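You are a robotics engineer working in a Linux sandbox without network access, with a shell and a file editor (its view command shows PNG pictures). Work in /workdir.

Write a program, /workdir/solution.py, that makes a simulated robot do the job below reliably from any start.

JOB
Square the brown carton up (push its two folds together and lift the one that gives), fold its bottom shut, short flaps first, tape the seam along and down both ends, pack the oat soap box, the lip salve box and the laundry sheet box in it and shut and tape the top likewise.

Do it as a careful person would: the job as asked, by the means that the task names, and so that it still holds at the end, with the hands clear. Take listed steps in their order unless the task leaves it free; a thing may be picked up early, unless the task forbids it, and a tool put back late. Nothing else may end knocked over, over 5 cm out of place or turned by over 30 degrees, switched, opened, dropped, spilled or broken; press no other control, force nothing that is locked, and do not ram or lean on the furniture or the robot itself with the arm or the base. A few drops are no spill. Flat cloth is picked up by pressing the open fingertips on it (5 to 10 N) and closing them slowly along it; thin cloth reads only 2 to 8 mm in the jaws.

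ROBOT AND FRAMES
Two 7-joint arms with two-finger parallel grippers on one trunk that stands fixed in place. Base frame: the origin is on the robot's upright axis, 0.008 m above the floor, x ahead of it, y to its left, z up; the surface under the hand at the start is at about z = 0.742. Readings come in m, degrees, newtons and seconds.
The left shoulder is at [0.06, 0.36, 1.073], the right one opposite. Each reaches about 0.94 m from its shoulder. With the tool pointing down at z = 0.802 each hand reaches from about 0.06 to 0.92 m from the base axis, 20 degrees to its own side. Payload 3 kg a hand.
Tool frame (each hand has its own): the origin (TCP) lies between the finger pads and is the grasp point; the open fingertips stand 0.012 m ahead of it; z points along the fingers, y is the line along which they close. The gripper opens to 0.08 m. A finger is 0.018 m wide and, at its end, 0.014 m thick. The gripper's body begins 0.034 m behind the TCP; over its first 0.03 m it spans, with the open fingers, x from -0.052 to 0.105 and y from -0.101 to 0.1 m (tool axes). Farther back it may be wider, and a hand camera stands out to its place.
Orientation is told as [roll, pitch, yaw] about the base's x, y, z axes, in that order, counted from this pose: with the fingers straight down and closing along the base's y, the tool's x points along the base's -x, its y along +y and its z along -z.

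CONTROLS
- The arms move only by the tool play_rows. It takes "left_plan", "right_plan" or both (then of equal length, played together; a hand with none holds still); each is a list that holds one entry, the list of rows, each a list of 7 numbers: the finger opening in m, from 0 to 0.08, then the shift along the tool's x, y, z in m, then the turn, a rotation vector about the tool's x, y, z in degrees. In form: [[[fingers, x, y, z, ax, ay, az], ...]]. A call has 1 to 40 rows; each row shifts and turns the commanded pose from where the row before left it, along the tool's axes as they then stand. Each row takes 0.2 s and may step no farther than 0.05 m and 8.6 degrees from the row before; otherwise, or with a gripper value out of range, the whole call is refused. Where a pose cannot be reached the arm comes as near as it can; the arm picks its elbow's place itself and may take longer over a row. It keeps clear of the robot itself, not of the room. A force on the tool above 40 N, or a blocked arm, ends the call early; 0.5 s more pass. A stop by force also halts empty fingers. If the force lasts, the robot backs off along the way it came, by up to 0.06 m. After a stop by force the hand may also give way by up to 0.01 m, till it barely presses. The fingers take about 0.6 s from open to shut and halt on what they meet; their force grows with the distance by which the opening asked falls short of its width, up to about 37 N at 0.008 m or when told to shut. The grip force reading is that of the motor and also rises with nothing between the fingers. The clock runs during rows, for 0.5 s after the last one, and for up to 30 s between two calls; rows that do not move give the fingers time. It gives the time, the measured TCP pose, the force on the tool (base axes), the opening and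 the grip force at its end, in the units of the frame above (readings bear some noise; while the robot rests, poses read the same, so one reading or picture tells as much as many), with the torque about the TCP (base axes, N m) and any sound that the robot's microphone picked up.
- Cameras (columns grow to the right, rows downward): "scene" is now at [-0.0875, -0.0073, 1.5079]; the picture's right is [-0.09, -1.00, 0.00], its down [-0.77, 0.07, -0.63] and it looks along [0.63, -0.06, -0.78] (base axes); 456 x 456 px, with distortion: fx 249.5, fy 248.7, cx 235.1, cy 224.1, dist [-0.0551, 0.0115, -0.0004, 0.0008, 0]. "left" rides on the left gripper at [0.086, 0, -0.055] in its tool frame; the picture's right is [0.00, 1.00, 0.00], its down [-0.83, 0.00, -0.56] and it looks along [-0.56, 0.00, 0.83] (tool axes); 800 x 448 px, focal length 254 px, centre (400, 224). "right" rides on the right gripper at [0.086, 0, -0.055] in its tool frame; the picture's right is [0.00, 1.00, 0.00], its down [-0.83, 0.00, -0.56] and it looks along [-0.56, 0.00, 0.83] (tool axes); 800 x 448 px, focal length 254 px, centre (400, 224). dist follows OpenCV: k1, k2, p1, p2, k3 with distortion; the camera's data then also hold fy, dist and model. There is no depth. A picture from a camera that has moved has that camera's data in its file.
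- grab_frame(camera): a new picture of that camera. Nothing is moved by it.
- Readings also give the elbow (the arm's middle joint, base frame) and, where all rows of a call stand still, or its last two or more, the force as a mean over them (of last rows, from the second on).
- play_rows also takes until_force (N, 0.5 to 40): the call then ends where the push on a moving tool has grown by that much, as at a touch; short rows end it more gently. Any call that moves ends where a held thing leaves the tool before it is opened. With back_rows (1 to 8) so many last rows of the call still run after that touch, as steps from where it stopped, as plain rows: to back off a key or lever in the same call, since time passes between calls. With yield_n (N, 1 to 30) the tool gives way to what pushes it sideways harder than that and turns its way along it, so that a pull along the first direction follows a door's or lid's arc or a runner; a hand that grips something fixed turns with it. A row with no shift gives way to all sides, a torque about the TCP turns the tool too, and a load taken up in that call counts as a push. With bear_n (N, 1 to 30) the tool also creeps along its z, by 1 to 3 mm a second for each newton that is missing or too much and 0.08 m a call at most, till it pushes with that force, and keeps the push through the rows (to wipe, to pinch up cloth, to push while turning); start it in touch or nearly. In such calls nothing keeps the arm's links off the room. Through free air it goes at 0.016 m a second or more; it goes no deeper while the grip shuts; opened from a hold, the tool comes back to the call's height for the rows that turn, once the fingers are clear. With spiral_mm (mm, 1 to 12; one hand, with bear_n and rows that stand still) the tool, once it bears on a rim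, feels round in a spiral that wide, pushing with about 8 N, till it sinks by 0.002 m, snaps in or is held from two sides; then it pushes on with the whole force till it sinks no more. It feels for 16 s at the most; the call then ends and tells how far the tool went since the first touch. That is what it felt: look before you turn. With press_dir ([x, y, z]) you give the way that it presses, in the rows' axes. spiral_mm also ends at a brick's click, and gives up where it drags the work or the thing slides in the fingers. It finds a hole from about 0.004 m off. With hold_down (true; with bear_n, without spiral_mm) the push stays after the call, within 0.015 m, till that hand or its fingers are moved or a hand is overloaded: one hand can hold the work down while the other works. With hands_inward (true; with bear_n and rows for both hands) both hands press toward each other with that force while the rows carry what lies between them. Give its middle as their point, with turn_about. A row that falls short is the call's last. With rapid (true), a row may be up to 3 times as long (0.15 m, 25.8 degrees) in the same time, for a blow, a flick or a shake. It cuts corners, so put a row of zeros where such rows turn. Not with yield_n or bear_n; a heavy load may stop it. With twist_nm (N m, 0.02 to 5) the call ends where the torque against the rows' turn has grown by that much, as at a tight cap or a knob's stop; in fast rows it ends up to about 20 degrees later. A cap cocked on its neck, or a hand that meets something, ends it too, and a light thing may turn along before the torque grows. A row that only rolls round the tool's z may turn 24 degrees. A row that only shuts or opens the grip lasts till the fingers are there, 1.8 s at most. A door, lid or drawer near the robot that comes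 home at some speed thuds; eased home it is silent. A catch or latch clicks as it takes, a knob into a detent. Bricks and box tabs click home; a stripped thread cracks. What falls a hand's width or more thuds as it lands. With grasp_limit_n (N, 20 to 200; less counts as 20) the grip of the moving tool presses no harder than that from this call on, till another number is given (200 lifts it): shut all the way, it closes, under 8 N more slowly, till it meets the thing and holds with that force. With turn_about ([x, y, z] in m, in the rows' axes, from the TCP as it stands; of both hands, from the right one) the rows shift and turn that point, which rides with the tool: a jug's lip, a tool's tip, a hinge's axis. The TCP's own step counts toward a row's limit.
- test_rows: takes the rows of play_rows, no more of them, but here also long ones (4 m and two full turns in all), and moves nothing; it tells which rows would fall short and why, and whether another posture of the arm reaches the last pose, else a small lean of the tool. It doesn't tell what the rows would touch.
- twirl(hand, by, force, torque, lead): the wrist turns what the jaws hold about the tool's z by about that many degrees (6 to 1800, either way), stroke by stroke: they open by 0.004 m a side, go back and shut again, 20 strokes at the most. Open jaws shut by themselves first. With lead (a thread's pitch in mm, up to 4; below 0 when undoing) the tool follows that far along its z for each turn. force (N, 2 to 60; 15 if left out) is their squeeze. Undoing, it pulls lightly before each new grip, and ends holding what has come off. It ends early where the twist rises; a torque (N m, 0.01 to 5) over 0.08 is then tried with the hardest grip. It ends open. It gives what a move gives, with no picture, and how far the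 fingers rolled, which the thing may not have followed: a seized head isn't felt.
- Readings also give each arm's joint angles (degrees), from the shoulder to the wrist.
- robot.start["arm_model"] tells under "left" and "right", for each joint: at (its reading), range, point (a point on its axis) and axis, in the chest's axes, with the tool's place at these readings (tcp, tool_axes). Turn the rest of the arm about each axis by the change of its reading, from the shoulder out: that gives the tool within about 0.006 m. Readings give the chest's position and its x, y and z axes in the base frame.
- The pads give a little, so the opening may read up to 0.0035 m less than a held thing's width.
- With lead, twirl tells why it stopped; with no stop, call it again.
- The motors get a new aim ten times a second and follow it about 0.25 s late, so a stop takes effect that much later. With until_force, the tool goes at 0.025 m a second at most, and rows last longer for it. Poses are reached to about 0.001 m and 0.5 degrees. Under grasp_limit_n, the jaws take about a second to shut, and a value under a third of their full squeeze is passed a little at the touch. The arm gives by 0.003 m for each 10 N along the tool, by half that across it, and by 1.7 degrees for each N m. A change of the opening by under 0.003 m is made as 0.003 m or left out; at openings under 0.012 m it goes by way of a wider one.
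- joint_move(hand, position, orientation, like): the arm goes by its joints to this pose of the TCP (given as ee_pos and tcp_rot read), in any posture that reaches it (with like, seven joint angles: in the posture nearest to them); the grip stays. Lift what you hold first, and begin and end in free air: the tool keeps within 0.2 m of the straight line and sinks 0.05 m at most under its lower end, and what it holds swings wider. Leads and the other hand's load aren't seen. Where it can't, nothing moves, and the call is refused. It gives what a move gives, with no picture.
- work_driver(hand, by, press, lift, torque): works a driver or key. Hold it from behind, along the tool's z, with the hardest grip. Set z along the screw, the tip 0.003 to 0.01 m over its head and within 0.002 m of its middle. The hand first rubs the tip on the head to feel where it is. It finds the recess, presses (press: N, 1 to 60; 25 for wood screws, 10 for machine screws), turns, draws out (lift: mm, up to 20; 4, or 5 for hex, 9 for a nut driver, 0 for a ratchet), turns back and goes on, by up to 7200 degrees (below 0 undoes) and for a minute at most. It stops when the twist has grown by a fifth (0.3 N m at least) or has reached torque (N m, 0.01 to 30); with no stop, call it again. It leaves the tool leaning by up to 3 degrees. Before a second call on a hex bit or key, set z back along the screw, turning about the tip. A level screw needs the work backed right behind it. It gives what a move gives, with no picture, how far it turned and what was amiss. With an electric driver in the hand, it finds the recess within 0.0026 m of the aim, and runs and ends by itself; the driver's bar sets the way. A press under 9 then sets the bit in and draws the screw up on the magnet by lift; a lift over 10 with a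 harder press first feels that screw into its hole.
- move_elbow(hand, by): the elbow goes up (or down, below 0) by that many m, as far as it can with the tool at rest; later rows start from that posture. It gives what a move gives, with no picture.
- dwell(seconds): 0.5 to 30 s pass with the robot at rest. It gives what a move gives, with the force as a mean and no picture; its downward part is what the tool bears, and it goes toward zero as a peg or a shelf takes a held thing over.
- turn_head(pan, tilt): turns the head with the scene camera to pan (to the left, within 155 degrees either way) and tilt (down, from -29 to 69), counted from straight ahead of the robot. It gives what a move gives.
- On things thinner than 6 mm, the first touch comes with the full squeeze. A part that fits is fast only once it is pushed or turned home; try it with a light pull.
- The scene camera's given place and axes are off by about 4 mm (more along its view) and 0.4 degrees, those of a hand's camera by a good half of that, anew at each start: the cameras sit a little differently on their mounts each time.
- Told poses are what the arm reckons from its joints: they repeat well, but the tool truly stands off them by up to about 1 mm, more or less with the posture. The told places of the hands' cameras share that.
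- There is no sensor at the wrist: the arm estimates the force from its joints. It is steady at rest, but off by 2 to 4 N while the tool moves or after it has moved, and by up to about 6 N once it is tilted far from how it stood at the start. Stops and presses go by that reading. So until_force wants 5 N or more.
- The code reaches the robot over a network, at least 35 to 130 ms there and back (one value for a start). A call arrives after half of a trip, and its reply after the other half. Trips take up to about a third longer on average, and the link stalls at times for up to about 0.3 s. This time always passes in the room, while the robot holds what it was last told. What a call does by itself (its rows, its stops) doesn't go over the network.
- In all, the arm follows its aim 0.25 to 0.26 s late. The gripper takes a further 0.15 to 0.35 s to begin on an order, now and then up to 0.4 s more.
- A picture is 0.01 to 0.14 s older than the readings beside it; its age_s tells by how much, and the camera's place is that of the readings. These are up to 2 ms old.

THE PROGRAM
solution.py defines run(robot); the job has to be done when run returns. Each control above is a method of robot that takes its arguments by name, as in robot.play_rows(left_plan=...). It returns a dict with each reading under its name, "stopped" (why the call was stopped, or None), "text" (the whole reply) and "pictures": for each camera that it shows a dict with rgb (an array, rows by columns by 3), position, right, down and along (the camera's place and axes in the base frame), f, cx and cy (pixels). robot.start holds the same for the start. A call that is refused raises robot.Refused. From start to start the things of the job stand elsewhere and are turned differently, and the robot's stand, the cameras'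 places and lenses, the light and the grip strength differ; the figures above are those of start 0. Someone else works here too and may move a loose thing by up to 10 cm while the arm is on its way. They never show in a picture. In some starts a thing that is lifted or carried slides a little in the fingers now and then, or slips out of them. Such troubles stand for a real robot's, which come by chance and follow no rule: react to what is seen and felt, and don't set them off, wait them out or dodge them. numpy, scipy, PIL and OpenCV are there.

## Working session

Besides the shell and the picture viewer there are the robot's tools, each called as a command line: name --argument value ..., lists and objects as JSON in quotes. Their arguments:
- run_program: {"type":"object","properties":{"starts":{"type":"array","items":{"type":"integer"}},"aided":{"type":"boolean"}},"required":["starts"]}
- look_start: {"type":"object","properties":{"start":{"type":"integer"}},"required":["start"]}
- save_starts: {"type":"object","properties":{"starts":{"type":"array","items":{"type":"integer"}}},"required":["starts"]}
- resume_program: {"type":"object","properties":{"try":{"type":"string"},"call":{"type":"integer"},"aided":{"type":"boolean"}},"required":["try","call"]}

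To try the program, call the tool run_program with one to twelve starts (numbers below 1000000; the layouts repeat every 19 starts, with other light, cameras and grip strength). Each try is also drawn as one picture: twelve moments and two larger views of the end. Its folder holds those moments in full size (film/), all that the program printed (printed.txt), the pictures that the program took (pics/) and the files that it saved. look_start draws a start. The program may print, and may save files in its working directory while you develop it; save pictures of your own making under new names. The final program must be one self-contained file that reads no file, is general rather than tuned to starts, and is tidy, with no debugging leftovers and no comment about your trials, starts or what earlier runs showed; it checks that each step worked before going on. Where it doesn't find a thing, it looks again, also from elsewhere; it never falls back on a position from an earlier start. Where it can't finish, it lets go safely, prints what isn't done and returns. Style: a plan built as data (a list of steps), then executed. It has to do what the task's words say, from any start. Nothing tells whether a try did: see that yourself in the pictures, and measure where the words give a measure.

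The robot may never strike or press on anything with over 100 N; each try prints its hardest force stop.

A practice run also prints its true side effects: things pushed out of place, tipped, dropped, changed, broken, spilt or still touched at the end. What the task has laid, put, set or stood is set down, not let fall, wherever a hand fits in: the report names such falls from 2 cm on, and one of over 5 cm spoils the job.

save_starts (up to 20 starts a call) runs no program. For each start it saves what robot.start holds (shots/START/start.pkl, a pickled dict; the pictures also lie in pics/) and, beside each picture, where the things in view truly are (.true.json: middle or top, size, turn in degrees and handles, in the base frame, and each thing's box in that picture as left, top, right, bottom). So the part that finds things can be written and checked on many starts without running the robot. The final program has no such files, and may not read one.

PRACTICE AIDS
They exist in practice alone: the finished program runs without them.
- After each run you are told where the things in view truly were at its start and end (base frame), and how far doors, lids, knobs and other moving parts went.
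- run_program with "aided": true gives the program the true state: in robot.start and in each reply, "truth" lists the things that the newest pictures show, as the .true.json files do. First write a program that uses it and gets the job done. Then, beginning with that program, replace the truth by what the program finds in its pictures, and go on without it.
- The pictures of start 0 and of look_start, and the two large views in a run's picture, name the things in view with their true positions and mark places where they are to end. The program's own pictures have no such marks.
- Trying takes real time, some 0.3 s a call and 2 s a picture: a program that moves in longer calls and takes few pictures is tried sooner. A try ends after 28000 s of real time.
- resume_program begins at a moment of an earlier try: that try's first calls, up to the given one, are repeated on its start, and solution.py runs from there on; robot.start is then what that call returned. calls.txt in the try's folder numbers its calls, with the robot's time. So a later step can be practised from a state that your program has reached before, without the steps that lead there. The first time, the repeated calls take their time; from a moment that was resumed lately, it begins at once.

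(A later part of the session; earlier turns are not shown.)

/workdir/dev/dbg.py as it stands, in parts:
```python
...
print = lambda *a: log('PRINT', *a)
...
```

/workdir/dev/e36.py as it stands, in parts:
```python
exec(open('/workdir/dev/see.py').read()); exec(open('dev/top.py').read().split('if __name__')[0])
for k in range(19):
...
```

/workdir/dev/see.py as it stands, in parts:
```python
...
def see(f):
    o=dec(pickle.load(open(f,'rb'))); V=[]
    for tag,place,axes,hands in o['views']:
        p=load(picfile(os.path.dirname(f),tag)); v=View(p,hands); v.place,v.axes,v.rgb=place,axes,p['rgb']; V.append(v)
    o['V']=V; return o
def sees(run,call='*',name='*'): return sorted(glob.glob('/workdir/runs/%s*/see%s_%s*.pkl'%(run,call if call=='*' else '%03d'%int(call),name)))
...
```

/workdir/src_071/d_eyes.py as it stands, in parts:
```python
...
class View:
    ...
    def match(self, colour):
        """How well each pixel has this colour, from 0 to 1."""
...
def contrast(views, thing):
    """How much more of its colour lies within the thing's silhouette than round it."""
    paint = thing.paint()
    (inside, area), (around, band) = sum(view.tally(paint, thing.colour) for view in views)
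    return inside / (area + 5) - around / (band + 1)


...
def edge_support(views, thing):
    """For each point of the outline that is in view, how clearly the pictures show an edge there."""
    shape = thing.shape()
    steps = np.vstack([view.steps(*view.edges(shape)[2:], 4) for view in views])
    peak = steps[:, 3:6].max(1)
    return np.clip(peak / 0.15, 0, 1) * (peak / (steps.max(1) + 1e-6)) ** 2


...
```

```bash
cd /workdir; sed -n 330,410p src/f_steps.py; cat lg.sh; grep -n "NONE\|moved\|step" runs/077_start133/printed.txt | head -40
```

```text
    def spread_long_flaps(self):
        if max(self.bend_long_flaps(-105, SPREAD[2])) > -45:
            raise Trouble("the long flaps spring back over the opening")

    # -- packing

    def pack(self, name):
        def packed():
            return name == self.lifted and shows_inside(self.views.values(), self.things[name], self.carton)

        if not packed():
            if max(self.carton.flaps[2:]) > -45:
                self.spread_long_flaps()
            hand, _ = packing_hand(self.things[name], self.carton)
            self.take_box(hand, name)
            self.lay_in(hand, name)
            self.look_at_carton()
            if not packed():
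                raise Trouble(f"the {name} is not in the carton")
        del self.things[name]

    def take_box(self, hand, name):
        arms, carton = self.arms, self.carton

        def grip_pose(box):
            return easiest_grip(arms.model[hand], box, carton, SKEWS)[0]

        def get_at(box):
            awkward = easiest_grip(arms.model[hand], box, carton, SKEWS)[1] < 0
            if headroom(box, carton) < -2 * ENOUGH or awkward and plan_slide(self.room(), carton, packing):
                raise Trouble(f"the {name} lies too near the carton")
            self.travel({OTHER[hand]: self.rest_pose(OTHER[hand], box, carton)})
            return box

        def put_back():
            arms.carry(hand, grip.moved(0.02 * UP), self.table + 0.25)
            self.release_box(hand, grip)

        box = self.hover(name, hand, find_box, grip_pose, get_at)
        width = box.size[1]
        grip = min(box_grips(box, SKEWS), key=lambda pose: norm(turn_between(pose.axes, arms.aim[hand].axes)))
        if width < BOXES[name][0][1]:
            self.topple(hand, box)
            raise Trouble(f"the {name} had to be laid flat first")
        arms.move({hand: grip.moved(0.045 * UP).opened(width + 0.016)}, step=0.02)
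        arms.move({hand: grip.opened(width + 0.016)}, step=0.005, until_force=10)
        arms.grip(hand, 0.0, grasp_limit_n=20)
        if not arms.holds(hand, width + 0.009 * abs(grip.axes[:, 1] @ box.ahead)):
            raise Trouble(f"the {name} is not between the fingers")
        self.carrying, self.put_back, self.lifted = (hand,), put_back, name

    def topple(self, hand, box):
        """Pushes over a box that stands on its edge; the fingertips rise from where they meet it, lest it slide."""
        _, width, height = box.size
        way = box.right * np.sign(box.right @ (self.tray.foot - box.foot))
        pose = Pose(box.point(up=height - 0.002) - (width / 2 + 0.012) * way, FINGERS_DOWN, 0.0)
        self.travel({hand: pose.moved(0.05 * UP - 0.015 * way)})
        self.arms.grip(hand, 0.0)
        self.arms.move({hand: [pose.moved(-0.015 * way), pose, pose.moved(height * (0.7 * way + 0.2 * UP))]}, step=0.006)

    def lay_in(self, hand, name):
        arms, carton = self.arms, self.carton
        box = packed_box(name, carton)
        goal, _ = easiest_grip(arms.model[hand], box, carton)
        above = goal.moved(carton.point(up=0.2) - box.foot)
        arms.carry(hand, above, self.table + 0.25)
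        views = self.eyes.views(*HANDS, loads=[replace(box, foot=carton.point(up=0.2))])
        seen = carton if still_there(views, carton) else find_carton(views, carton, 0.16)
        if not (seen and seen.near(carton)):
            raise Trouble("the carton has been moved")
        arms.move({hand: goal.moved(0.02 * UP)}, step=0.012)
        self.release_box(hand, goal)
        arms.move({hand: above.opened(arms.aim[hand].opening)}, step=0.02)

    def release_box(self, hand, pose):
        self.arms.move({hand: pose.moved(-0.002 * UP)}, step=0.003, until_force=7)
        self.carrying = ()
        self.arms.grip(hand, self.arms.opening(hand) + 0.018, grasp_limit_n=200)

    # -- taping

#!/bin/bash
# lg.sh run first last
D=$(ls -d runs/${1}* | tail -1); [ -d runs/$1 ] && D=runs/$1
awk -v a=${2:-0} -v b=${3:-9999} '/^ [0-9]/{c=$1} /^   SEE/{c=$2} c>=a&&c<=b' $D/log.txt | { [ -n "$Q" ] && cat || sed 's/ q [-0-9,]*//g'; } | sed 's/the force on the tool//; s/heard: //; s/^ *//' | cut -c1-200
```

```bash
cd /workdir; grep -n "NONE\|== \|TROUBLE\|Trouble" runs/077_start133/log.txt | head -30; cat dev/see.py | head -60; cat src/d_eyes.py
```

```text
14:   SEE 12 gun r0.5 true (716,-595,742) 2.0 roll 0 err NONE 
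19:   SEE 15 box r0.35 true (592,178,746) -165.0 err NONE 
29:   SEE 22 carton r0 true (635,-165,742) 4.4 lyi c2.0 f0,0,0,0 err NONE 
66:   SEE 62 carton r0.25 true (638,-196,742) 4.4 lyi c30.3 f0,0,0,0 err NONE 
101:   SEE 94 carton r0.25 true (598,-130,742) 69.7 inv c86.7 f0,0,0,-0 err NONE 
151:   SEE 144 gun r0.16 true (716,-595,742) 2.0 roll 0 err NONE 
290:   SEE 279 carton r0 true (665,-238,742) 111.6 upr c92.6 f0,0,-59,-59 err NONE 
291:   SEE 279 carton r0.16 true (665,-238,742) 111.6 upr c92.6 f0,0,-59,-59 err NONE 
292:TROUBLE 10 #279 pack lay_in the carton has been moved
319:   SEE 308 carton r0 true (665,-238,742) 111.6 upr c92.6 f0,0,-59,-59 err NONE 
320:   SEE 308 carton r0.16 true (665,-238,742) 111.6 upr c92.6 f0,0,-59,-59 err NONE 
321:TROUBLE 10 #308 pack lay_in the carton has been moved
348:   SEE 337 carton r0 true (665,-238,742) 111.6 upr c92.6 f0,0,-59,-59 err NONE 
349:   SEE 337 carton r0.16 true (665,-238,742) 111.6 upr c92.6 f0,0,-59,-59 err NONE 
350:TROUBLE 10 #337 pack lay_in the carton has been moved
377:   SEE 366 carton r0 true (665,-238,742) 111.6 upr c92.6 f0,0,-59,-59 err NONE 
378:   SEE 366 carton r0.16 true (665,-238,742) 111.6 upr c92.6 f0,0,-59,-59 err NONE 
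379:TROUBLE 10 #366 pack lay_in the carton has been moved
406:   SEE 395 carton r0 true (665,-238,742) 111.6 upr c92.6 f0,0,-59,-59 err NONE 
407:   SEE 395 carton r0.16 true (665,-238,742) 111.6 upr c92.6 f0,0,-59,-59 err NONE 
408:TROUBLE 10 #395 pack lay_in the carton has been moved
435:   SEE 424 carton r0 true (665,-238,742) 111.6 upr c92.6 f0,0,-59,-59 err NONE 
436:   SEE 424 carton r0.16 true (665,-238,742) 111.6 upr c92.6 f0,0,-59,-59 err NONE 
437:TROUBLE 10 #424 pack lay_in the carton has been moved
464:   SEE 453 carton r0 true (665,-238,742) 111.6 upr c92.6 f0,0,-59,-59 err NONE 
465:   SEE 453 carton r0.16 true (665,-238,742) 111.6 upr c92.6 f0,0,-59,-59 err NONE 
466:TROUBLE 10 #453 pack lay_in the carton has been moved
493:   SEE 482 carton r0 true (665,-238,742) 111.6 upr c92.6 f0,0,-59,-59 err NONE 
494:   SEE 482 carton r0.16 true (665,-238,742) 111.6 upr c92.6 f0,0,-59,-59 err NONE 
495:TROUBLE 10 #482 pack lay_in the carton has been moved
for f in ('off2','tr','draw'): exec(open('/workdir/dev/%s.py'%f).read())
from vis import load
import os,re
def dec(v):
    if isinstance(v, tuple) and len(v) and isinstance(v[0], str):
        if v[0] == '@' and 'colour' in v[2]: d = dec(v[2]); c = d.pop('colour'); return Box(**d, name=c and next(n for n in BOXES if BOXES[n][1] == c))
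        if v[0] == '@': return globals()[v[1]](**dec(v[2]))
        if v[0] == '%':
            return min([c for _,c in BOXES.values()],key=lambda c:abs(np.mean(c.hue)-np.mean(v[1][0])))
    if isinstance(v, dict): return {k: dec(x) for k, x in v.items()}
    return v
def picfile(d,tag):
    P=sorted(glob.glob(d+'/pics/*.png'),key=lambda p:int(os.path.basename(p).split('_')[0])); C=[int(l.split()[0]) for l in open(d+'/calls.txt') if 'grab_frame' in l]
    if os.path.basename(d)<'046':
        L={int(l.split()[0]) for l in open(d+'/log.txt') if re.match(r' \d+ t',l)}; k=min(L)-1
        for n in range(min(L),tag+1): k+=n in L or k+1 in C
        tag=k if tag>min(L) else tag
    return dict(zip(C[::-1],P[::-1]))[tag]
def see(f):
    o=dec(pickle.load(open(f,'rb'))); V=[]
    for tag,place,axes,hands in o['views']:
        p=load(picfile(os.path.dirname(f),tag)); v=View(p,hands); v.place,v.axes,v.rgb=place,axes,p['rgb']; V.append(v)
    o['V']=V; return o
def sees(run,call='*',name='*'): return sorted(glob.glob('/workdir/runs/%s*/see%s_%s*.pkl'%(run,call if call=='*' else '%03d'%int(call),name)))
def refind(o): return globals()['find_'+o['name']](o['V'],o['guess'],*o['args'])
if __name__=='__main__' and os.path.basename(sys.argv[0])=='see.py':
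    ims=[]; crop=os.environ.get('FULL') is None
    for a in sys.argv[1:]:
        o=see(sees(*a.split(':'))[0]); ims+=[draw(v,[t for t in (o['true'] or o['guess'],o['found']) if t],400 if crop else 330,crop) for v in o['V']]
    sheet(ims,min(len(ims),4 if crop else 2))
# ---------------------------------------------------------------- seeing

GRAIN = 0.0013  # the models are no truer than this, however near the camera comes


class Pads(NamedTuple):
    """The dark pads of a hand's fingertips."""
    hand: Pose
    colour = DARK

    def shape(self):
        place, axes, opening = self.hand
        parts = ((0.0045, 0.001, (0.009, 0.004, 0.007)), (-0.0003, 0.0015, (0.0058, 0.001, 0.0065)))
        return np.array([[place + axes @ [0.0008, sign * (opening / 2 + out), ahead], *(axes * half).T]
                         for sign in (-1, 1) for out, ahead, half in parts])

    paint = shape

    def varied(self, change):
        return Pads(self.hand.moved(change))


def silhouette(outlines, size, band):
    """Masks of the area that these sets of pixels span, and of a band round it."""
    inside = np.zeros(size, np.uint8)
    for corners in (outlines * 16).astype(np.int32):
        cv2.fillConvexPoly(inside, cv2.convexHull(corners), 1, shift=4)
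    return inside, cv2.dilate(inside, np.ones((2 * band + 1,) * 2, np.uint8)) - inside


class View:
    """A picture with its camera's data; what the hands hide is left out."""

    def __init__(self, picture, hands):
        self.place = np.array(picture["position"])
        self.axes = np.array([picture["right"], picture["down"], picture["along"]])
        self.focal = np.array([picture["f"], picture.get("fy", picture["f"])])
        self.centre = np.array([picture["cx"], picture["cy"]]) - 0.5
        self.lens = picture.get("dist", np.zeros(5))
        rgb = cv2.GaussianBlur(picture["rgb"].astype(np.float32), (0, 0), 0.8)
        self.hsv = cv2.cvtColor(rgb / 255, cv2.COLOR_RGB2HSV)
        red, green, blue = np.log(rgb + 15).transpose(2, 0, 1)
        self.tones = np.dstack([(red + green + blue) / 3, 2.5 * (red - green), 2.5 * (green - blue)])
        self.clear = np.ones(rgb.shape[:2], np.uint8)
        for corners in CORNERS @ hands:
            if self.depth(corners).min() > 0.02:
                cv2.fillConvexPoly(self.clear, cv2.convexHull(self.project(corners).astype(np.int32)), 0)
        self.clear = cv2.erode(self.clear, np.ones((21, 21), np.uint8), borderValue=0)
        self.matches = {}

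    def depth(self, points):
        return (points - self.place) @ self.axes[2]

    def project(self, points):
        local = (points - self.place) @ self.axes.T
        flat = np.clip(local[..., :2] / np.maximum(local[..., 2:], 0.01), -6, 6)
        radius = np.minimum((flat ** 2).sum(-1, keepdims=True), 3)
        return self.centre + self.focal * flat * (1 + radius * (self.lens[0] + radius * self.lens[1]))

    @staticmethod
    def sample(image, pixels):
        """Values of an image at a two-dimensional array of pixels."""
        return cv2.remap(image, pixels.astype(np.float32), None, cv2.INTER_LINEAR)

    def shows(self, points):
        return (self.depth(points) > 0.03) & (self.sample(self.clear, self.project(points)) > 0)

    def match(self, colour):
        """How well each pixel has this colour, from 0 to 1."""
        if colour not in self.matches:
            hue, saturation, value = self.hsv.transpose(2, 0, 1)
            self.matches[colour] = (np.interp(wrap(hue, np.mean(colour.hue)), colour.hue, [0, 1, 1, 0])
                                    * np.interp(saturation, colour.saturation, [0, 1, 1, 0])
                                    * np.interp(value, colour.value, [0, 1, 1, 0])).astype(np.float32)
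        return self.matches[colour]

    def tally(self, shape, colour):
        """Of the shape's silhouette and of a band round it: how much has the colour, how much is in view."""
        pixels = self.project(CORNERS @ shape) / 2
        low, high = pixels.min((0, 1)), pixels.max((0, 1))
        band = int(np.clip(0.06 * norm(high - low), 2, 10))
        left, top = np.maximum(low.astype(int) - band, 0)
        right, bottom = np.maximum(high.astype(int) + band + 2, 0)
        window = np.s_[2 * top:2 * bottom:2, 2 * left:2 * right:2]
        clear, match = self.clear[window], self.match(colour)[window]
        if not clear.size or self.depth(shape[:, 0]).max() < 0.03:
            return np.zeros((2, 2))
        masks = [mask & clear > 0 for mask in silhouette(pixels - (left, top), clear.shape, band)]
        return np.array([(match[mask].sum(), mask.sum()) for mask in masks])

    def edges(self, shape):
        """The points of the blocks' outlines that are in view: index, weights, pixel, and a step across the edge."""
        spacing = min(0.012, norm(shape[:, 1:]).max() / 6)
        index, weights, axis = edge_points(shape, spacing)
        points, along = points_of(shape, index, weights), shape[index, axis]
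        facing = np.sign(np.einsum("nkd,nd->nk", shape[index, 1:], self.place - points) * weights[:, 1:])
        facing[np.arange(len(axis)), axis - 1] = 0
        keep = (facing.sum(1) == 0) & (norm(along) > spacing / 3)
        index, weights, points, along = index[keep], weights[keep], points[keep], unit(along[keep])
        (ends, half), (eye, _) = within(shape, points), within(shape, self.place[None])
        limits = np.array([(sign * (half + 0.001) - eye) / (ends - eye + 1e-12) for sign in (-1, 1)])
        enter, leave = limits.min(0).max(-1), limits.max(0).min(-1)
        hidden = (enter < np.minimum(leave, 1)) & (leave > 0) & (np.arange(len(shape))[:, None] != index)
        pixels = self.project(points)
        normals = unit(self.project(points + 0.001 * along) - pixels)[:, ::-1] * [1, -1]
        normals *= np.maximum(1, GRAIN * self.focal[0] / np.maximum(self.depth(points), 0.03))[:, None]
        keep = ~hidden.any(0) & self.shows(points[None])[0]
        return index[keep], weights[keep], pixels[keep], normals[keep]

    def steps(self, pixels, normals, reach):
        """Strength of the picture's edges at whole steps along each normal, out to `reach` either way."""
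        if not len(pixels):
            return np.zeros((0, 2 * reach + 1))
        line = pixels[:, None] + np.arange(-reach - 1, reach + 2)[:, None] * normals[:, None]
        aside = normals[:, None, ::-1] * [1, -1]
        tones = sum(self.sample(self.tones, line + offset * aside) for offset in (-2, 0, 2)) / 3
        return norm(tones[:, 2:] - tones[:, :-2])


def contrast(views, thing):
    """How much more of its colour lies within the thing's silhouette than round it."""
    paint = thing.paint()
    (inside, area), (around, band) = sum(view.tally(paint, thing.colour) for view in views)
    return inside / (area + 5) - around / (band + 1)


def climb(views, thing, steps):
    """Shifts the thing by ever smaller steps to where its silhouette fits best."""
    best = contrast(views, thing)
    for scale in (1, 0.4, 0.15):
        moves = [sign * scale * move for move in np.diag(steps) if move.any() for sign in (-1, 1)]
        for _ in range(8):
            before = best
            for move in moves:
                other = thing.varied(move)
                score = contrast(views, other)
                if score > best:
                    thing, best = other, score
            if best < before + 0.002:
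                break
    return thing


def edge_support(views, thing):
    """For each point of the outline that is in view, how clearly the pictures show an edge there."""
    shape = thing.shape()
    steps = np.vstack([view.steps(*view.edges(shape)[2:], 4) for view in views])
    peak = steps[:, 3:6].max(1)
    return np.clip(peak / 0.15, 0, 1) * (peak / (steps.max(1) + 1e-6)) ** 2


def refine(views, thing, spread, reaches=(7, 5, 3, 3)):
    """Fits the outline to the pictures' edges; `spread` tells how unsure each figure of the thing is."""
    freedoms = np.array([move for move in np.diag(spread) if move.any()])
    first, change = thing, np.zeros(len(freedoms))
    for reach in reaches:
        shape, nudged = thing.shape(), [thing.varied(0.01 * move).shape() for move in freedoms]
        offsets = np.arange(-reach, reach + 1)
        slopes, misses, trusts = [], [], []
        for view in views:
            index, weights, pixels, normals = view.edges(shape)
            steps = view.steps(pixels, normals, reach + 1)
            crests = (steps[:, 1:-1] >= steps[:, :-2]) & (steps[:, 1:-1] > steps[:, 2:])
            best = np.argmax(steps[:, 1:-1] * crests * np.exp(-(offsets / reach) ** 2), 1)
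            rows = np.arange(len(best))
            before, peak, after = (steps[rows, best + k] for k in range(3))
            misses.append(offsets[best] + np.clip((after - before) / (4 * peak - 2 * (after + before) + 1e-6), -1, 1))
            trusts.append(np.clip(peak / 0.3, 0, 1) ** 2 * crests[rows, best])
            slopes.append([100 * ((view.project(points_of(other, index, weights)) - pixels) * normals).sum(1)
                           / norm(normals) ** 2 for other in nudged])
        slope, trust = np.hstack(slopes), np.hstack(trusts)
        miss = np.hstack(misses) + change @ slope
        for _ in range(5):
            weighted = slope * trust / (1 + (3 * (miss - change @ slope) / reach) ** 2)
            change = np.linalg.solve(weighted @ slope.T + 4 * np.eye(len(change)), weighted @ miss)
        thing = first.varied(change @ freedoms)
    return thing


def likeness(views, thing):
    """Colour and outline taken together, from 0 to 2."""
    support = edge_support(views, thing)
    return contrast(views, thing) + support.sum() / (len(support) + 2)


def quality(views, thing):
    """Above 1 where the pictures bear the thing out."""
    support = edge_support(views, thing)
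    return min(contrast(views, thing) / 0.28, support.sum() / (len(support) + 2) / 0.66)


def best_fit(views, fits):
    """The fit that accounts for most of what the pictures show."""
    return max(filter(None, fits), default=None,
               key=lambda thing: contrast(views, thing) * (edge_support(views, thing) - 0.55).sum())


def search(views, guesses, fit):
    """Fits the likeliest guesses; gives the best fit, or None where even that is poor."""
    likeliest = sorted(guesses, key=lambda guess: -contrast(views, guess))[:4]
    return best_fit(views, [thing for thing in map(fit, likeliest) if thing and quality(views, thing) > 1])


def scatter(views, thing, patch, reach, turns):
    """Guesses within reach: where, on a map of the thing's colour, its `patch` fits at one of these turns."""
    cell, corners = 0.004, CORNERS @ patch - thing.foot
    ticks = np.arange(-reach, reach, cell)
    feet = thing.foot + np.stack(np.meshgrid(ticks, ticks, [0]), -1)[:, :, 0]
    grid = feet + corners[..., 2].mean() * UP
    seen = [view.shows(grid) for view in views]
    colours = sum(view.sample(view.match(thing.colour), view.project(grid)) * shown for view, shown in zip(views, seen))
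    colours = (colours / np.maximum(sum(seen), 1)).astype(np.float32)
    half, fits = int(norm(corners).max() / cell) + 5, []
    for angle in turns:
        inside, around = silhouette((corners @ turn(UP, angle).T)[..., :2] / cell + half, (2 * half + 1,) * 2, 3)
        fits.append(cv2.filter2D(colours, -1, inside / inside.sum() - around / around.sum()))
    fit, angles = np.max(fits, 0), np.array(turns)[np.argmax(fits, 0)]
    peaks = (fit == ndimage.maximum_filter(fit, 5)) & (fit > 0.05)
    return [replace(thing, foot=feet[peaks][i], heading=thing.heading + angles[peaks][i])
            for i in np.argsort(-fit[peaks])[:12]]


def find_carton(views, carton, reach, height=0.0):
    """Looks within `reach` of the given carton; `height` tells how unsure the table's height is."""
    corner = 2 if carton.stance != "lying" else 15 * (carton.corner > FLAT)
    in_view = (2, 3) if max(carton.flaps[2:]) > 20 else (2, 3, 0, 1)  # folded, the long flaps hide the short ones
    loose = [i for i in in_view if carton.flaps[i] not in (0, 90)]

    def fit(guess):
        starts = guess, climb(views, guess, [0.015, 0.015, 0, 6, 7 * (corner > 5), 0, 0, 0, 0])
        guess = max((refine(views, start, [0.01, 0.01, height, 4, corner, 0, 0, 0, 0]) for start in starts),
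                    key=partial(likeness, views))
        for i in loose + loose[:-1]:
            tries = [guess.varied(np.eye(9)[5 + i] * (angle - guess.flaps[i]))
                     for angle in (sweep(-25, 99, 2) if i < 2 else sweep(-91, 89, 2))]
            guess = max(tries, key=lambda other: (edge_support(views, other) - 0.55).sum()
                        - 0.15 * min(20, abs(other.flaps[i] - carton.flaps[i])))
        return refine(views, guess, [0.005, 0.005, height, 2, corner, *(4 * (i in loose) for i in range(4))], (4, 3))

    return search(views, [carton], fit) or search(views, scatter(views, carton, carton.bulk(), reach, range(-84, 90, 12)), fit)


def still_there(views, carton):
    seen = refine(views, carton, [0.004, 0.004, 0, 1.5, 2 * (carton.corner > FLAT), *(3 * (flap not in (0, 90)) for flap in carton.flaps)])
    return seen.near(carton) and quality(views, seen) > 1.05


def find_gun(views, gun, reach):
    def fit(guess):
        gun = refine(views, climb(views, guess, [0.008, 0.008, 0, 5]), [0.01, 0.01, 0, 4])
        whole = any(view.shows(gun.shape()[None, :2, 0]).all() for view in views)
        return gun if whole and edge_support(views, gun).mean() > 0.78 and likeness(views, gun) > 1.4 else None

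    guesses = [scatter(views, form, form.paint(), reach, range(first, first + 180, 8))
               for form in (replace(gun, roll=roll) for roll in GUN_RESTS) for first in (-90, 90)]
    return max(filter(None, (search(views, some, fit) for some in ([gun], *guesses))), key=partial(likeness, views), default=None)


def find_box(views, box, reach):
    """Also as it may lie after a fall: on another box, on its side or on its end."""
    def fit(guess):
        return refine(views, climb(views, guess, [0.006, 0.006, 0, 8]), [0.01, 0.01, 0, 5], (4, 3, 3))

    thin, wide, long = BOXES[box.name][0][::-1]
    sizes = [(long, wide, thin + under) for under in (0, 0.022, 0.031)] + [(long, thin, wide), (wide, thin, long)]
    flat, *fallen = (search(views, [form, *scatter(views, form, form.paint(), reach, range(-90, 90, 10))], fit)
                     for form in (replace(box, size=size) for size in sizes))
    fallen = [form for form in fallen if form and edge_support(views, form).mean() > 0.8]
    return max(filter(None, (flat, *fallen)), key=lambda form: likeness(views, form) + 0.1 * (form is flat), default=None)


def shows_inside(views, box, carton):
    """Goes by the colour alone, since the walls hide a part of the box."""
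    box = replace(box, foot=carton.point(up=0.02))
    return any(norm(guess.foot - box.foot) < 0.08 and contrast(views, guess) > 0.12
               for guess in scatter(views, box, box.paint(), 0.1, range(-90, 90, 15)))


def taped_share(views, carton):
    """On how much of the seam, to both sides of it, the colour is richer than the card's."""
    points = np.array([[carton.point(along, across, carton.lid) for along in np.linspace(-0.104, 0.104, 12)]
                       for across in (-0.05, 0.05, -0.008, 0.008)])
    rich = np.array([view.sample(view.tones, view.project(points))[..., 2] * view.shows(points).all(0) for view in views])
    return ((rich[:, 2:] - rich[:, :2]).max(0) > 0.45).all(0).mean()


def find_table_edge(views, carton):
    """The near edge of the table under the flat carton, with `ahead` pointing onto the table."""
    middle = carton.point(HALF_WIDTH)
    beside = np.array([[middle + 0.2 * side * carton.right + ahead * carton.ahead
                        for side in (-1, 1) for ahead in np.linspace(-0.15, 0.15, 30)]])
    alike = []
    for view in views:
        pixels = view.project(beside)
        tones = view.sample(view.tones, pixels)[view.sample(view.clear, pixels) > 0]
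        alike.append(np.exp(-(norm(view.tones - np.median(tones, 0)) / 0.5) ** 2) if len(tones) else 0 * view.clear)
    offsets, edges = np.arange(-0.45, -0.05, 0.004), []
    for heading in range(-30, 31):
        grid = middle + offsets[:, None, None] * level(heading) + np.linspace(-0.4, 0.4, 41)[:, None] * level(heading + 90)
        rise, count = 0, 20
        for view, like in zip(views, alike):
            like, clear = (view.sample(image, view.project(grid)) for image in (like, view.clear))
            both = clear[4:] & clear[:-4]
            rise, count = rise + ((like[4:] - like[:-4]) * both).sum(1), count + both.sum(1)
        best = np.argmax(rise / count)
        edges.append(((rise / count)[best], Thing(middle + offsets[best + 2] * level(heading), heading)))
    strength, edge = max(edges, key=lambda found: found[0])
    return edge if strength > 0.15 else None


class Eyes:
    """Takes pictures, and learns from the fingertips in them how each hand's camera sits on its mount."""

    def __init__(self, arms):
        self.arms = arms
        self.offsets = {hand: [] for hand in HANDS}

    def views(self, *cameras, loads=()):
        hands = np.vstack([hand_shape(self.arms.pose(hand)) for hand in HANDS] + [load.shape() for load in loads])
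        views = []
        for camera in cameras:
            picture = self.arms.robot.grab_frame(camera=camera)["pictures"][camera]
            views.append(View(picture, hands))
            if camera in HANDS:
                views[-1].place -= self.offset(camera, picture)
        return views

    def offset(self, hand, picture):
        pose, offsets = self.arms.pose(hand), self.offsets[hand]
        if pose.opening > 0.075 and len(offsets) < 5:
            views = [View(picture, np.zeros((0, 4, 3)))]
            pads = refine(views, climb(views, Pads(pose), [0.003] * 3), [0.003] * 3)
            if edge_support(views, pads).mean() > 0.86:
                offsets.append((pads.hand.place - pose.place) @ pose.axes)
        return pose.axes @ np.median(offsets, 0) if offsets else 0.0
```

```bash
cd /workdir; export OMP_NUM_THREADS=1; ls runs/077_start133/see27*; FULL=1 python3 dev/see.py 077_start133:279; ls -t *.png | head -3; Q= ./lg.sh 077_start133 262 282
```

```text
runs/077_start133/see272_box42.pkl
runs/077_start133/see279_carton43.pkl
runs/077_start133/see279_carton44.pkl
m.png
m_r.png
m_scene.png
262 t525 | l 624,-133,905 F 0,1,0 w70.0 | r 708,-342,906 F -0,0,-0 w70.0
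263 t527 | l 624,-133,1013 F -0,2,1 w70.0 | r 707,-343,1013 F 1,1,-1 w70.0
264 t528 | r 689,-371,1133 F 0,1,-1 w70.0
265 t529 | l 598,-121,1133 F -0,2,0 w70.0
266 t531 | l 598,-121,1134 F -0,2,0 w80.0 | r 689,-370,1133 F -2,0,-1 w80.0
SEE 268 carton r0.25 true (665,-238,742) 111.6 upr c92.6 f0,0,-59,-59 err -0,1,1/0.1 c1 f0,-0,-1,0 q0.48,0.80
269 t535 | l 439,597,1103 F 0,3,-0 w80.0
270 t538 | r 552,241,1013 F -0,-1,-1 w80.0
271 t539 | r 567,258,893 F 0,0,0 w80.0
SEE 272 box r0.16 true (562,257,746) -156.0 err -1,-0,1/0.2 q0.41,0.98
273 t541 | r 565,258,822 F 1,-0,-0 w70.9
274 t544 | r 566,258,777 F -0,-0,0 w70.9
275 t545 | r 566,258,777 F 0,0,0 w53.1
276 t554 | r 658,-206,993 F -1,0,-1 w53.1
277 t555 | r 664,-233,973 F -0,0,-2 w53.1
SEE 279 carton r0 true (665,-238,742) 111.6 upr c92.6 f0,0,-59,-59 err NONE 
SEE 279 carton r0.16 true (665,-238,742) 111.6 upr c92.6 f0,0,-59,-59 err NONE 
TROUBLE 10 #279 pack lay_in the carton has been moved
PRINT Could not pack the oat soap box: the carton has been moved
```

View /workdir/m.png

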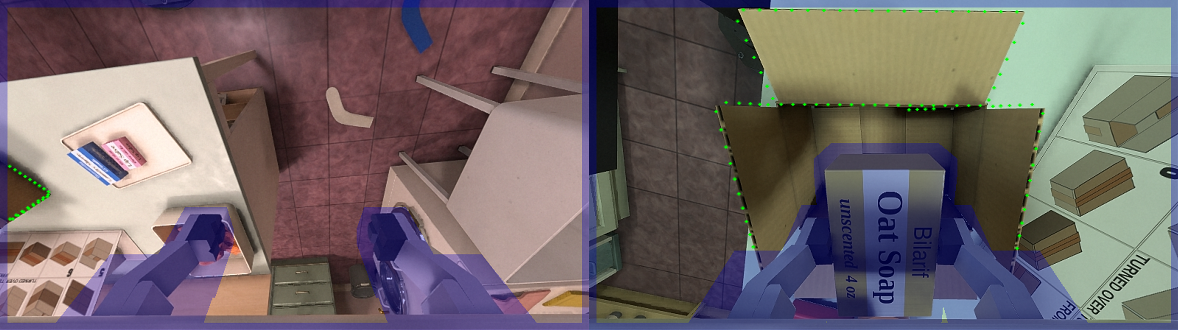

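```bash
cd /workdir; export OMP_NUM_THREADS=1; cat > dev/e58.py <<'E'
import sys
sys.argv[0]='x'
exec(open('/workdir/dev/see.py').read())
o=see(sees('077_start133','279')[0])
c=o['guess']
for V in (o['V'],o['V'][:1],o['V'][1:]):
    s=edge_support(V,c); print('contrast',contrast(V,c),'edge',s.mean(),len(s))
v=o['V'][1]
for p in ((400,80),(250,200),(560,200),(330,200),(700,60),(100,250)): print(p,v.hsv[p[1],p[0]], v.match(c.colour)[p[1],p[0]])
print(c.colour)
E
cd dev && python3 e58.py; cd ..; cat src/c_things.py
```

```text
contrast 0.17683430154594215 edge 0.5972205 108
contrast 0.8742777885645231 edge 0.69093966 25
contrast 0.16239536849197192 edge 0.5689918 83
(400, 80) [51.959  0.344  0.639] 0.0
(250, 200) [38.775  0.535  0.233] 0.8574291
(560, 200) [47.643  0.391  0.326] 0.12530178
(330, 200) [47.06   0.369  0.399] 0.1376308
(700, 60) [136.477   0.181   0.748] 0.0
(100, 250) [19.824  0.184  0.337] 0.0
Colour(hue=(8, 20, 38, 50), saturation=(0.2, 0.5, 1.0, 1.1), value=(0.05, 0.25, 1.0, 1.1))
# ---------------------------------------------------------------- the things of the job

CARD = 0.0036
HALF_LENGTH, HALF_WIDTH = 0.11, 0.0747  # the carton's inside
END = HALF_LENGTH + CARD
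FLAP = 0.076
UNFOLDED, SPREAD, SHUT = (0, 0, 0, 0), (0, 0, -60, -60), (90, 90, 90, 90)
FLAT = 2.0  # the angle between the walls of the flat carton
FLAT_TOP = 2 * CARD + 2 * HALF_WIDTH * sin(FLAT)
LONG_HINGE, SHORT_HINGE = 0.051, 0.0465  # from the walls' middle
TRAY_SIZE, TRAY_FLOOR = (0.26, 0.17, 0.01), 0.004
HANDLE_WIDTH, REEL_WIDTH = 0.022, 0.051
GUN_RESTS = {0: (0, 0.029), 90: (6.6, 0.024), 180: (2, 0.028), 270: (21.5, 0.052)}  # by roll: pitch, height of the grip
ROLLER = np.array([-0.179, -0.033, 0.0])  # the tape gun's roller, in the axes of the hand that holds it
ROLLER_RADIUS, SIDE_PLATE = 0.012, 0.031  # from the roller's middle
PRYING = 9  # the roller is this many times as far out of its place as the gun pries the fingers apart
TAB = (0.01, 0.029, 0.0465)  # so far below the lid the roller presses the tape onto the end walls
PAD_LEAN = 14  # fingers that lean more than this meet the card with their slippery shells, not their pads


class Colour(NamedTuple):
    """Hue, saturation and brightness, each as the four corners of a trapezoid."""
    hue: tuple
    saturation: tuple
    value: tuple = (0.05, 0.25, 1.0, 1.1)


BROWN = Colour((8, 20, 38, 50), (0.2, 0.5, 1.0, 1.1))
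RED = Colour((-24, -12, 12, 19), (0.45, 0.62, 1.0, 1.1))
YELLOW = Colour((32, 42, 58, 68), (0.35, 0.7, 1.0, 1.1))
PINK = Colour((-55, -40, 2, 16), (0.15, 0.3, 0.52, 0.66))
BLUE = Colour((190, 205, 238, 255), (0.15, 0.42, 1.0, 1.1))
DARK = Colour((-181, -180, 180, 181), (-0.1, 0.0, 1.0, 1.1), (-0.1, 0.0, 0.12, 0.45))
GUN = "tape gun"
BOXES = {"oat soap box": ((0.088, 0.055, 0.032), YELLOW),
         "lip salve box": ((0.075, 0.050, 0.022), PINK),
         "laundry sheet box": ((0.105, 0.052, 0.030), BLUE)}


@dataclass(frozen=True)
class Thing:
    """Something on the table: the point under it and the azimuth of its `ahead` axis."""
    foot: np.ndarray
    heading: float

    @property
    def ahead(self):
        return level(self.heading)

    @property
    def right(self):
        return level(self.heading - 90)

    def point(self, right=0.0, ahead=0.0, up=0.0):
        return self.foot + right * self.right + ahead * self.ahead + up * UP

    def block(self, middle, size, twist=0):
        axes = np.array([level(self.heading + twist - 90), level(self.heading + twist), UP])
        return [self.point(*middle), *(axes * np.array(size)[:, None] / 2)]

    def near(self, other):
        return norm((self.foot - other.foot)[:2]) < 0.006 and abs(wrap(self.heading - other.heading)) < 3

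    def varied(self, change):
        """The thing moved by x, y, z and turned."""
        return replace(self, foot=self.foot + change[:3], heading=self.heading + change[3])


@dataclass(frozen=True)
class Box(Thing):
    size: tuple  # along `ahead`, along `right`, upward
    name: str = None

    @property
    def colour(self):
        return BOXES[self.name][1]

    def shape(self):
        length, width, height = self.size
        return np.array([self.block((0, 0, height / 2), (width, length, height))])

    def paint(self):
        """The parts that have its colour: a stripe on each side of the label."""
        length, width, height = self.size
        return np.array([self.block((side * width, 0, 0.85 * height), (0.3 * width, length, 0.3 * height))
                         for side in (-0.35, 0.35)])

    def headroom(self):
        """The space that a hand passes through to take it."""
        return np.array([self.block((0, 0, 0.17), (0.21, 0.12, 0.28))])


@dataclass(frozen=True)
class Gun(Thing):
    """`foot` is under the place where it is gripped, `ahead` is toward the roller."""
    roll: int = 0  # about its handle, from lying on its side plate
    colour = RED

    def posed(self, *blocks):
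        pitch, height = GUN_RESTS[self.roll]
        spin, middles = turn(self.right, pitch) @ turn(self.ahead, self.roll), np.eye(4, 1)
        return (np.array(blocks) - middles * self.foot) @ spin.T + middles * self.point(up=height)

    def shape(self):
        """Its handle, its reel of tape and, unless it lies on that, its side plate."""
        reel = [self.block((-0.026, 0.075, 0), (0.108, 0.029, 0.048), twist) for twist in range(0, 180, 30)]
        plate = [self.block((right, ahead, -0.0275), (width, length, 0.003), twist) for right, ahead, width, length, twist in
                 ((-0.012, 0.056, 0.056, 0.12, 0), (0.006, 0.072, 0.034, 0.15, -5), (0.001, 0.131, 0.036, 0.085, -42))
                 if self.roll]
        return self.posed(self.block((0, -0.051, 0), (0.021, 0.128, 0.031 if self.roll % 180 else 0.026)), *reel, *plate)

    def hub(self):
        return self.shape()[1, 0]

    def paint(self):
        hub = [self.block((-0.026, 0.075, 0.025), (0.064, 0.027, 0.002), twist) for twist in range(0, 180, 45)]
        return self.shape()[:1] if self.roll else np.vstack([self.shape()[:1], self.posed(*hub)])

    def headroom(self):
        return np.array([self.block((0, 0, 0.18), (0.21, 0.07, 0.26)), self.block((0, -0.01, 0.19), (0.1, 0.2, 0.24))])

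    def nose(self):
        return self.posed(self.block((0.01, 0.155, 0), (0.03, 0.09, 0.058), -45))


@dataclass(frozen=True)
class Carton(Thing):
    """Its long walls run along `right`. Lying, its bottom flaps point against `ahead`."""
    stance: str  # "lying" on a long wall, "inverted" or "upright"
    corner: float = 90.0  # angle between the walls
    flaps: tuple = UNFOLDED  # the upper ones, folded inward: left, right, near, far
    colour = BROWN

    @property
    def middle(self):
        """Height of the walls' middle when it stands."""
        return LONG_HINGE + (FLAP if self.stance == "inverted" else CARD / 2)

    @property
    def lid(self):
        """Height of the shut flaps' upper face."""
        return self.middle + LONG_HINGE + CARD / 2

    def middle_point(self):
        if self.stance == "lying":
            return self.point(HALF_WIDTH * cos(self.corner), 0, CARD + HALF_WIDTH * sin(self.corner))
        return self.point(up=self.middle)

    def shape(self):
        """For each side its wall, its upper and its lower flap."""
        u, centre = self.right, self.middle_point()
        tube, across = (-self.ahead, UP) if self.stance == "lying" else (UP, self.ahead)
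        short, end = u * cos(self.corner) + across * sin(self.corner), u * sin(self.corner) - across * cos(self.corner)
        sides = [(sign * HALF_LENGTH * u, sign * end, HALF_WIDTH * short, SHORT_HINGE) for sign in (-1, 1)]
        sides += [(sign * HALF_WIDTH * short, sign * across, HALF_LENGTH * u, LONG_HINGE) for sign in (-1, 1)]
        blocks = []
        for (offset, out, span, hinge), upper in zip(sides, self.flaps):
            wall = centre + offset + CARD / 2 * out
            blocks.append([wall, span, hinge * tube, CARD / 2 * out])
            for way, angle in ((tube, upper), (-tube, 90 if self.stance == "upright" else 0)):
                half = FLAP / 2 * (way * cos(angle) - out * sin(angle))
                blocks.append([wall + hinge * way + half, span, half, CARD / 2 * (out * cos(angle) + way * sin(angle))])
        return np.array(blocks)

    paint = shape

    def bulk(self):
        """One block round it all."""
        axes = np.array([self.right, self.ahead, UP])
        corners = (CORNERS @ self.shape() - self.foot) @ axes.T
        low, high = corners.min((0, 1)), corners.max((0, 1))
        return np.array([self.block((low + high) / 2, high - low)])

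    def varied(self, change):
        """Further entries of `change` are for the corner and the flaps."""
        return replace(super().varied(change), corner=self.corner + change[4], flaps=tuple(self.flaps + change[5:]))


# ---------------------------------------------------------------- poses of the hands at these things

def drag_pose(carton, depth):
    """The right hand's pads on the middle of the flat carton."""
    return tip_pose(carton.point(HALF_WIDTH, up=FLAT_TOP - depth), turn(UP, carton.heading) @ FINGERS_DOWN, 0.08, UP)


def stop_pose(carton, corner, press):
    """The left fingertips at the lying carton's left fold; as the wall rises, they climb it and lean away from it."""
    height = np.interp(corner, [40, 80], [0.0032, 0.058])
    wall = max(0.0, height - CARD - CARD * cos(corner)) * cos(corner) / sin(corner) - CARD * sin(corner)
    axes = leaning(UP, -carton.right, max(8, corner - 50))
    return Pose(carton.point(-HALF_LENGTH + wall + press, up=height) - axes @ [-0.009, 0, 0.012], axes, 0.06)


def lift_pose(carton, corner, press):
    """The edges of the right fingertips in the crease of the right fold."""
    crease = carton.point(HALF_LENGTH, up=CARD) + turn(-carton.ahead, corner) @ (
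        (2 * HALF_WIDTH - press) * carton.right - 0.001 * UP)
    axes = leaning(UP, -carton.right, -12)
    return Pose(crease - axes @ [0.009, 0, 0.012], axes, 0.05)


def fold_poses(carton, corner, press):
    return {"left": stop_pose(carton, corner, press), "right": lift_pose(carton, corner, press)}


def cradle_pose(carton, corner, press):
    """The right hand astride the raised fold: one finger beside it, the other bearing on the top by `press`."""
    lean, opening = 20, 0.055
    overlap = opening * sin(lean) - CARD - CARD * cos(corner)
    fold = carton.point(HALF_LENGTH + 2 * HALF_WIDTH * cos(corner) + CARD * sin(corner), 0,
                        2 * CARD + 2 * HALF_WIDTH * sin(corner))
    tip = fold - overlap * min(sin(lean) / cos(lean), cos(corner) / sin(corner)) * carton.right - (opening * sin(lean) + press) * UP
    axes = turn(carton.ahead, lean) @ turn(UP, carton.heading) @ FINGERS_DOWN
    return Pose(tip + axes @ [0, opening / 2, -0.012], axes, opening)


def stand_up_path(carton, spot):
    """Left hand pinching the lying carton's upper bottom flap, then tipping it up onto `spot`."""
    u, v = carton.right, carton.ahead
    half_wall = HALF_WIDTH * (u * cos(carton.corner) + UP * sin(carton.corner))
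    middle = carton.point(up=CARD) + half_wall
    grip = half_wall + CARD / 2 * UP - (LONG_HINGE + 0.058) * v - 0.04 * u
    slant = np.interp(carton.heading, [-20, 15], [0, 18])
    axes = tool_axes(v * cos(slant) + u * sin(slant), -u)
    path = [Pose(middle + grip, axes, 0.0)]
    for tip in sweep(0, 90, 10):
        spin = turn(UP, (spot.heading - carton.heading) * (tip / 90) ** 2) @ turn(-u, tip)
        place = middle + (spot.foot - middle) * [1, 1, 0] * sin(tip)
        rise = (middle - carton.foot)[2] * (cos(tip) - 1) + (LONG_HINGE + FLAP) * sin(tip) + 0.045
        path.append(Pose(place + rise * UP + spin @ grip, spin @ axes, 0.0))
    return path + [path[-1].moved(-0.044 * UP)]


def short_flap_poses(carton, angles, gap=0.0):
    """Each hand's inner finger on the outside of its short flap, the two folded by these angles."""
    leans = np.interp(angles[0], [110, 140], [28, 12]), np.interp(angles[1], [30, 90], [-10, 0])
    poses = {}
    for hand, out, angle, lean, long_flap in zip(HANDS, (-carton.right, carton.right), angles, leans, carton.flaps[:1:-1]):
        axes = tool_axes(-UP * cos(lean) - out * sin(lean), np.cross(out, UP))
        inward = UP * sin(lean) - out * cos(lean)
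        along, normal = UP * cos(angle) - out * sin(angle), out * cos(angle) + UP * sin(angle)
        tip = (carton.point(up=carton.middle + SHORT_HINGE) + HALF_LENGTH * out
               + np.interp(angle, [0, 60], [0.062, 0.04]) * along
               + (CARD / 2 + gap + 0.007 * abs(inward @ normal)) * normal)
        aside = FLAP * sin(np.interp(long_flap, [-30, -12, 0], [0, 12, 0]))  # lest the camera land on that flap's edge
        poses[hand] = Pose(tip - 0.047 * inward + axes @ [aside, 0, -0.012], axes, 0.08)
    return poses


def long_flap_poses(carton, angle, face=1, beyond=0.0):
    """Both hands' fingertips on the outer (face 1) or inner (face -1) side of the long flaps."""
    poses = {}
    lean = np.interp(angle, [-60, 0], [35, 28]) if face > 0 else 18
    radius = beyond + (np.interp(angle, [-50, 0, 45, 90], [0.06, 0.055, 0.055, 0.045]) if face > 0 else 0.056)
    for hand, out in (("left", carton.ahead), ("right", -carton.ahead)):
        along, normal = UP * cos(angle) - out * sin(angle), face * (out * cos(angle) + UP * sin(angle))
        hinge = carton.point(up=carton.middle + LONG_HINGE) + (HALF_WIDTH + CARD / 2) * out
        poses[hand] = tip_pose(hinge + radius * along + CARD / 2 * normal, leaning(UP, out, lean), 0.07, normal)
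    return poses


def slide_poses(carton, press):
    """Fingertips on both long walls, to slide and turn the carton on the table."""
    return {hand: tip_pose(carton.point(up=carton.middle) + (HALF_WIDTH + CARD - press) * out,
                           leaning(UP, out, 38), 0.08, out)
            for hand, out in (("left", carton.ahead), ("right", -carton.ahead))}


def roll_poses(carton, height, press, roll):
    """Pads pressing on the long walls: the right hand rolls the carton, the left one is its pivot."""
    v = carton.ahead
    reach = HALF_WIDTH + CARD - press
    rolled = leaning(-v, turn(v, roll) @ -UP, -PAD_LEAN * cos(roll))
    return {"left": tip_pose(carton.point(0, reach, height - 0.007), leaning(v, UP, PAD_LEAN), 0.0, v),
            "right": tip_pose(carton.point(0, -reach, height), rolled, 0.08, -v)}


def straddle_pose(carton, depth):
    """Left hand with a finger on each long flap, near the end where the tape comes last."""
    return tip_pose(carton.point(-0.07, up=carton.lid - depth), leaning(UP, carton.right, -25), 0.07, UP)


def steady_pose(carton, depth, lean):
    """Left hand on the far flap's outer part, out of the gun's way."""
    return tip_pose(carton.point(0, 0.058, carton.lid - depth), leaning(UP, carton.ahead, lean), 0.08, UP)


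def gun_grip_pose(gun):
    """At its handle; where it stands on an edge, at the top of its reel."""
    handle = gun.point(0, -0.028 * (gun.roll == 180), GUN_RESTS[gun.roll][1])
    return Pose(gun.hub() + 0.04 * UP if gun.roll % 180 else handle, turn(UP, gun.heading) @ FINGERS_DOWN, 0.0)


def gun_turn_pose(gun):
    """Holds a fallen gun so that, set down and let go, it comes to rest a quarter turn nearer to its side plate."""
    spot, pitch, roll = {90: ((-0.055, 0.075), 0, -52), 180: ((-0.05, 0.04), -21, 80), 270: ((0, 0.075), 0, 52)}[gun.roll]
    return Pose(gun.point(*spot, 0.135), turn(gun.right, pitch) @ turn(gun.ahead, roll) @ gun_grip_pose(gun).axes, 0.0)


def roller_pose(carton, along, height, pitch):
    """Right hand with the gun's roller in the seam's plane, `height` over the lid, the handle raised by `pitch`."""
    axes = tool_axes(carton.ahead, UP * sin(pitch) - carton.right * cos(pitch))
    return Pose(carton.point(along, up=carton.lid + height) - axes @ ROLLER, axes, 0.0)


def gun_approach(carton):
    """The gun's way to the far end. It may have sagged in the fingers: its side plate, swung onto the long wall, rights it."""
    wall = HALF_WIDTH + CARD + SIDE_PLATE
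    stations = ((0.08, wall, 0.04), (0.08, wall + 0.01, 0.04), (0.08, wall + 0.01, -0.035),
                (END + 0.03, 0, -0.03), (END + 0.03, 0, TAB[-1]), (END + 0.02, 0, TAB[-1]))
    poses = [roller_pose(carton, along, -down, 80).moved(-aside * carton.ahead) for along, aside, down in stations]
    swung = poses[1]._replace(axes=turn(carton.right, -20) @ poses[1].axes)
    return [swung.moved(0.04 * UP - 0.03 * carton.ahead), swung, *poses]


def box_pose(box, side, opening=0.0):
    """A hand at the box's top, tilted so that its camera, to `side` along the box, clears the carton's rim."""
    return Pose(box.point(0, side * 0.004, box.size[2] - 0.002), leaning(UP, side * box.ahead, -18), opening)


def view_pose(target, side, distance, height):
    """Puts a hand's camera `distance` to this side of the target, which it then sees clear of its fingers."""
    eye = np.append((target + distance * level(side))[:2], height)
    lean = np.degrees(np.arctan2(distance, height - target[2])) - 20
    axes = leaning(UP, level(side), lean)
    return Pose(eye - axes @ [0.086, 0, -0.055], axes, 0.08)


def together(poses):
    """Turns a list of poses for both hands into a path for each."""
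    return {hand: [pair[hand] for pair in poses] for hand in HANDS}
```

```bash
cd /workdir; export OMP_NUM_THREADS=1; ls runs | wc -l; ls shots | wc -l; nproc; cat dev/off2.py | head -40; cat dev/vis.py | head -30; ls runs/07*/see*.pkl | wc -l; grep -n "def hand_shape" -A14 src/*.py
```

```text
144
38
1
import pickle,sys,time,glob
sys.path.insert(0,'/workdir/dev')
for f in sorted(glob.glob('/workdir/src/[a-e]*.py')): exec(compile(open(f).read(),f,'exec'))
S0=pickle.load(open('/workdir/shots/0/start.pkl','rb'))
K={h:Kinematics(S0['arm_model'][h],np.array(S0['chest position'])) for h in HANDS}
np.set_printoptions(precision=3,suppress=True,linewidth=200)
import numpy as np, cv2, json
def load(f):
    c=json.load(open(f[:-4]+'.json')); c={k:(np.array(v) if isinstance(v,list) else v) for k,v in c.items()}
    c['rgb']=cv2.imread(f)[:,:,::-1].copy(); return c
def proj(c,P):
    d=np.asarray(P,float)-c['position']; z=d@c['along']; x=d@c['right']/z; y=d@c['down']/z
    if 'dist' in c:
        k1,k2,p1,p2,k3=c['dist']; r=x*x+y*y; g=1+r*(k1+r*(k2+r*k3))
        x,y=x*g+2*p1*x*y+p2*(r+2*x*x),y*g+p1*(r+2*y*y)+2*p2*x*y
    return np.stack([c['cx']+c['f']*x,c['cy']+c.get('fy',c['f'])*y],-1)
def ray(c,u,v):
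    d=c['along']+c['right']*(u-c['cx'])/c['f']+c['down']*(v-c['cy'])/c.get('fy',c['f']); return d/np.linalg.norm(d)
def rect(c,o,ex,ey,xr,yr,res,grid=0.01):
    xs=np.arange(xr[0],xr[1],res); ys=np.arange(yr[1],yr[0],-res)
    X,Y=np.meshgrid(xs,ys); P=np.asarray(o)+X[...,None]*np.asarray(ex)+Y[...,None]*np.asarray(ey)
    uv=(proj(c,P)-0.5).astype(np.float32)
    im=cv2.remap(c['rgb'][:,:,::-1],uv[...,0],uv[...,1],cv2.INTER_CUBIC).copy()
    if grid:
        ov=im.copy()
        for k in range(int(np.ceil(xr[0]/grid)),int(xr[1]/grid)+1):
            u=int((k*grid-xr[0])/res); cv2.line(ov,(u,0),(u,len(ys)),(255,255,0),1)
            if k%2==0: cv2.putText(im,str(round(k*grid*1000)),(u,12),0,0.4,(0,255,255),1);cv2.putText(ov,str(round(k*grid*1000)),(u,12),0,0.4,(0,255,255),1)
        for k in range(int(np.ceil(yr[0]/grid)),int(yr[1]/grid)+1):
            v=int((yr[1]-k*grid)/res); cv2.line(ov,(0,v),(len(xs),v),(255,255,0),1)
            if k%2==0: cv2.putText(im,str(round(k*grid*1000)),(0,v),0,0.4,(0,255,255),1);cv2.putText(ov,str(round(k*grid*1000)),(0,v),0,0.4,(0,255,255),1)
        im=cv2.addWeighted(im,0.8,ov,0.2,0)
    return im
2300
src/b_arms.py:21:def hand_shape(pose):
src/b_arms.py-22-    """Fingertips, finger links, palm, motor, the wrist's grip, wrist and, last, the camera."""
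src/b_arms.py-23-    side = pose.opening / 2
src/b_arms.py-24-    parts = [((0, sign * (side + 0.007), -0.002), (0.009, 0.007, 0.014)) for sign in (-1, 1)]
src/b_arms.py-25-    parts += [((0, sign * (side + 0.017), -0.026), (0.011, 0.015, 0.012)) for sign in (-1, 1)]
src/b_arms.py-26-    parts += [((0, 0, -0.07), (0.028, 0.102, 0.036)), ((-0.04, 0, -0.065), (0.012, 0.03, 0.018)),
src/b_arms.py-27-              ((-0.055, 0, -0.13), (0.033, 0.03, 0.02)), ((0, 0, -0.2), (0.046, 0.046, 0.094)),
src/b_arms.py-28-              ((0.087, 0, -0.075), (0.018, 0.024, 0.025))]
src/b_arms.py-29-    return np.array([[pose.place + pose.axes @ middle, *(pose.axes * half).T] for middle, half in parts])
src/b_arms.py-30-
src/b_arms.py-31-
src/b_arms.py-32-class Kinematics:
src/b_arms.py-33-    """Model of one arm, to tell beforehand how far a path stays from the joints' ends."""
src/b_arms.py-34-
src/b_arms.py-35-    def __init__(self, model, chest):
```

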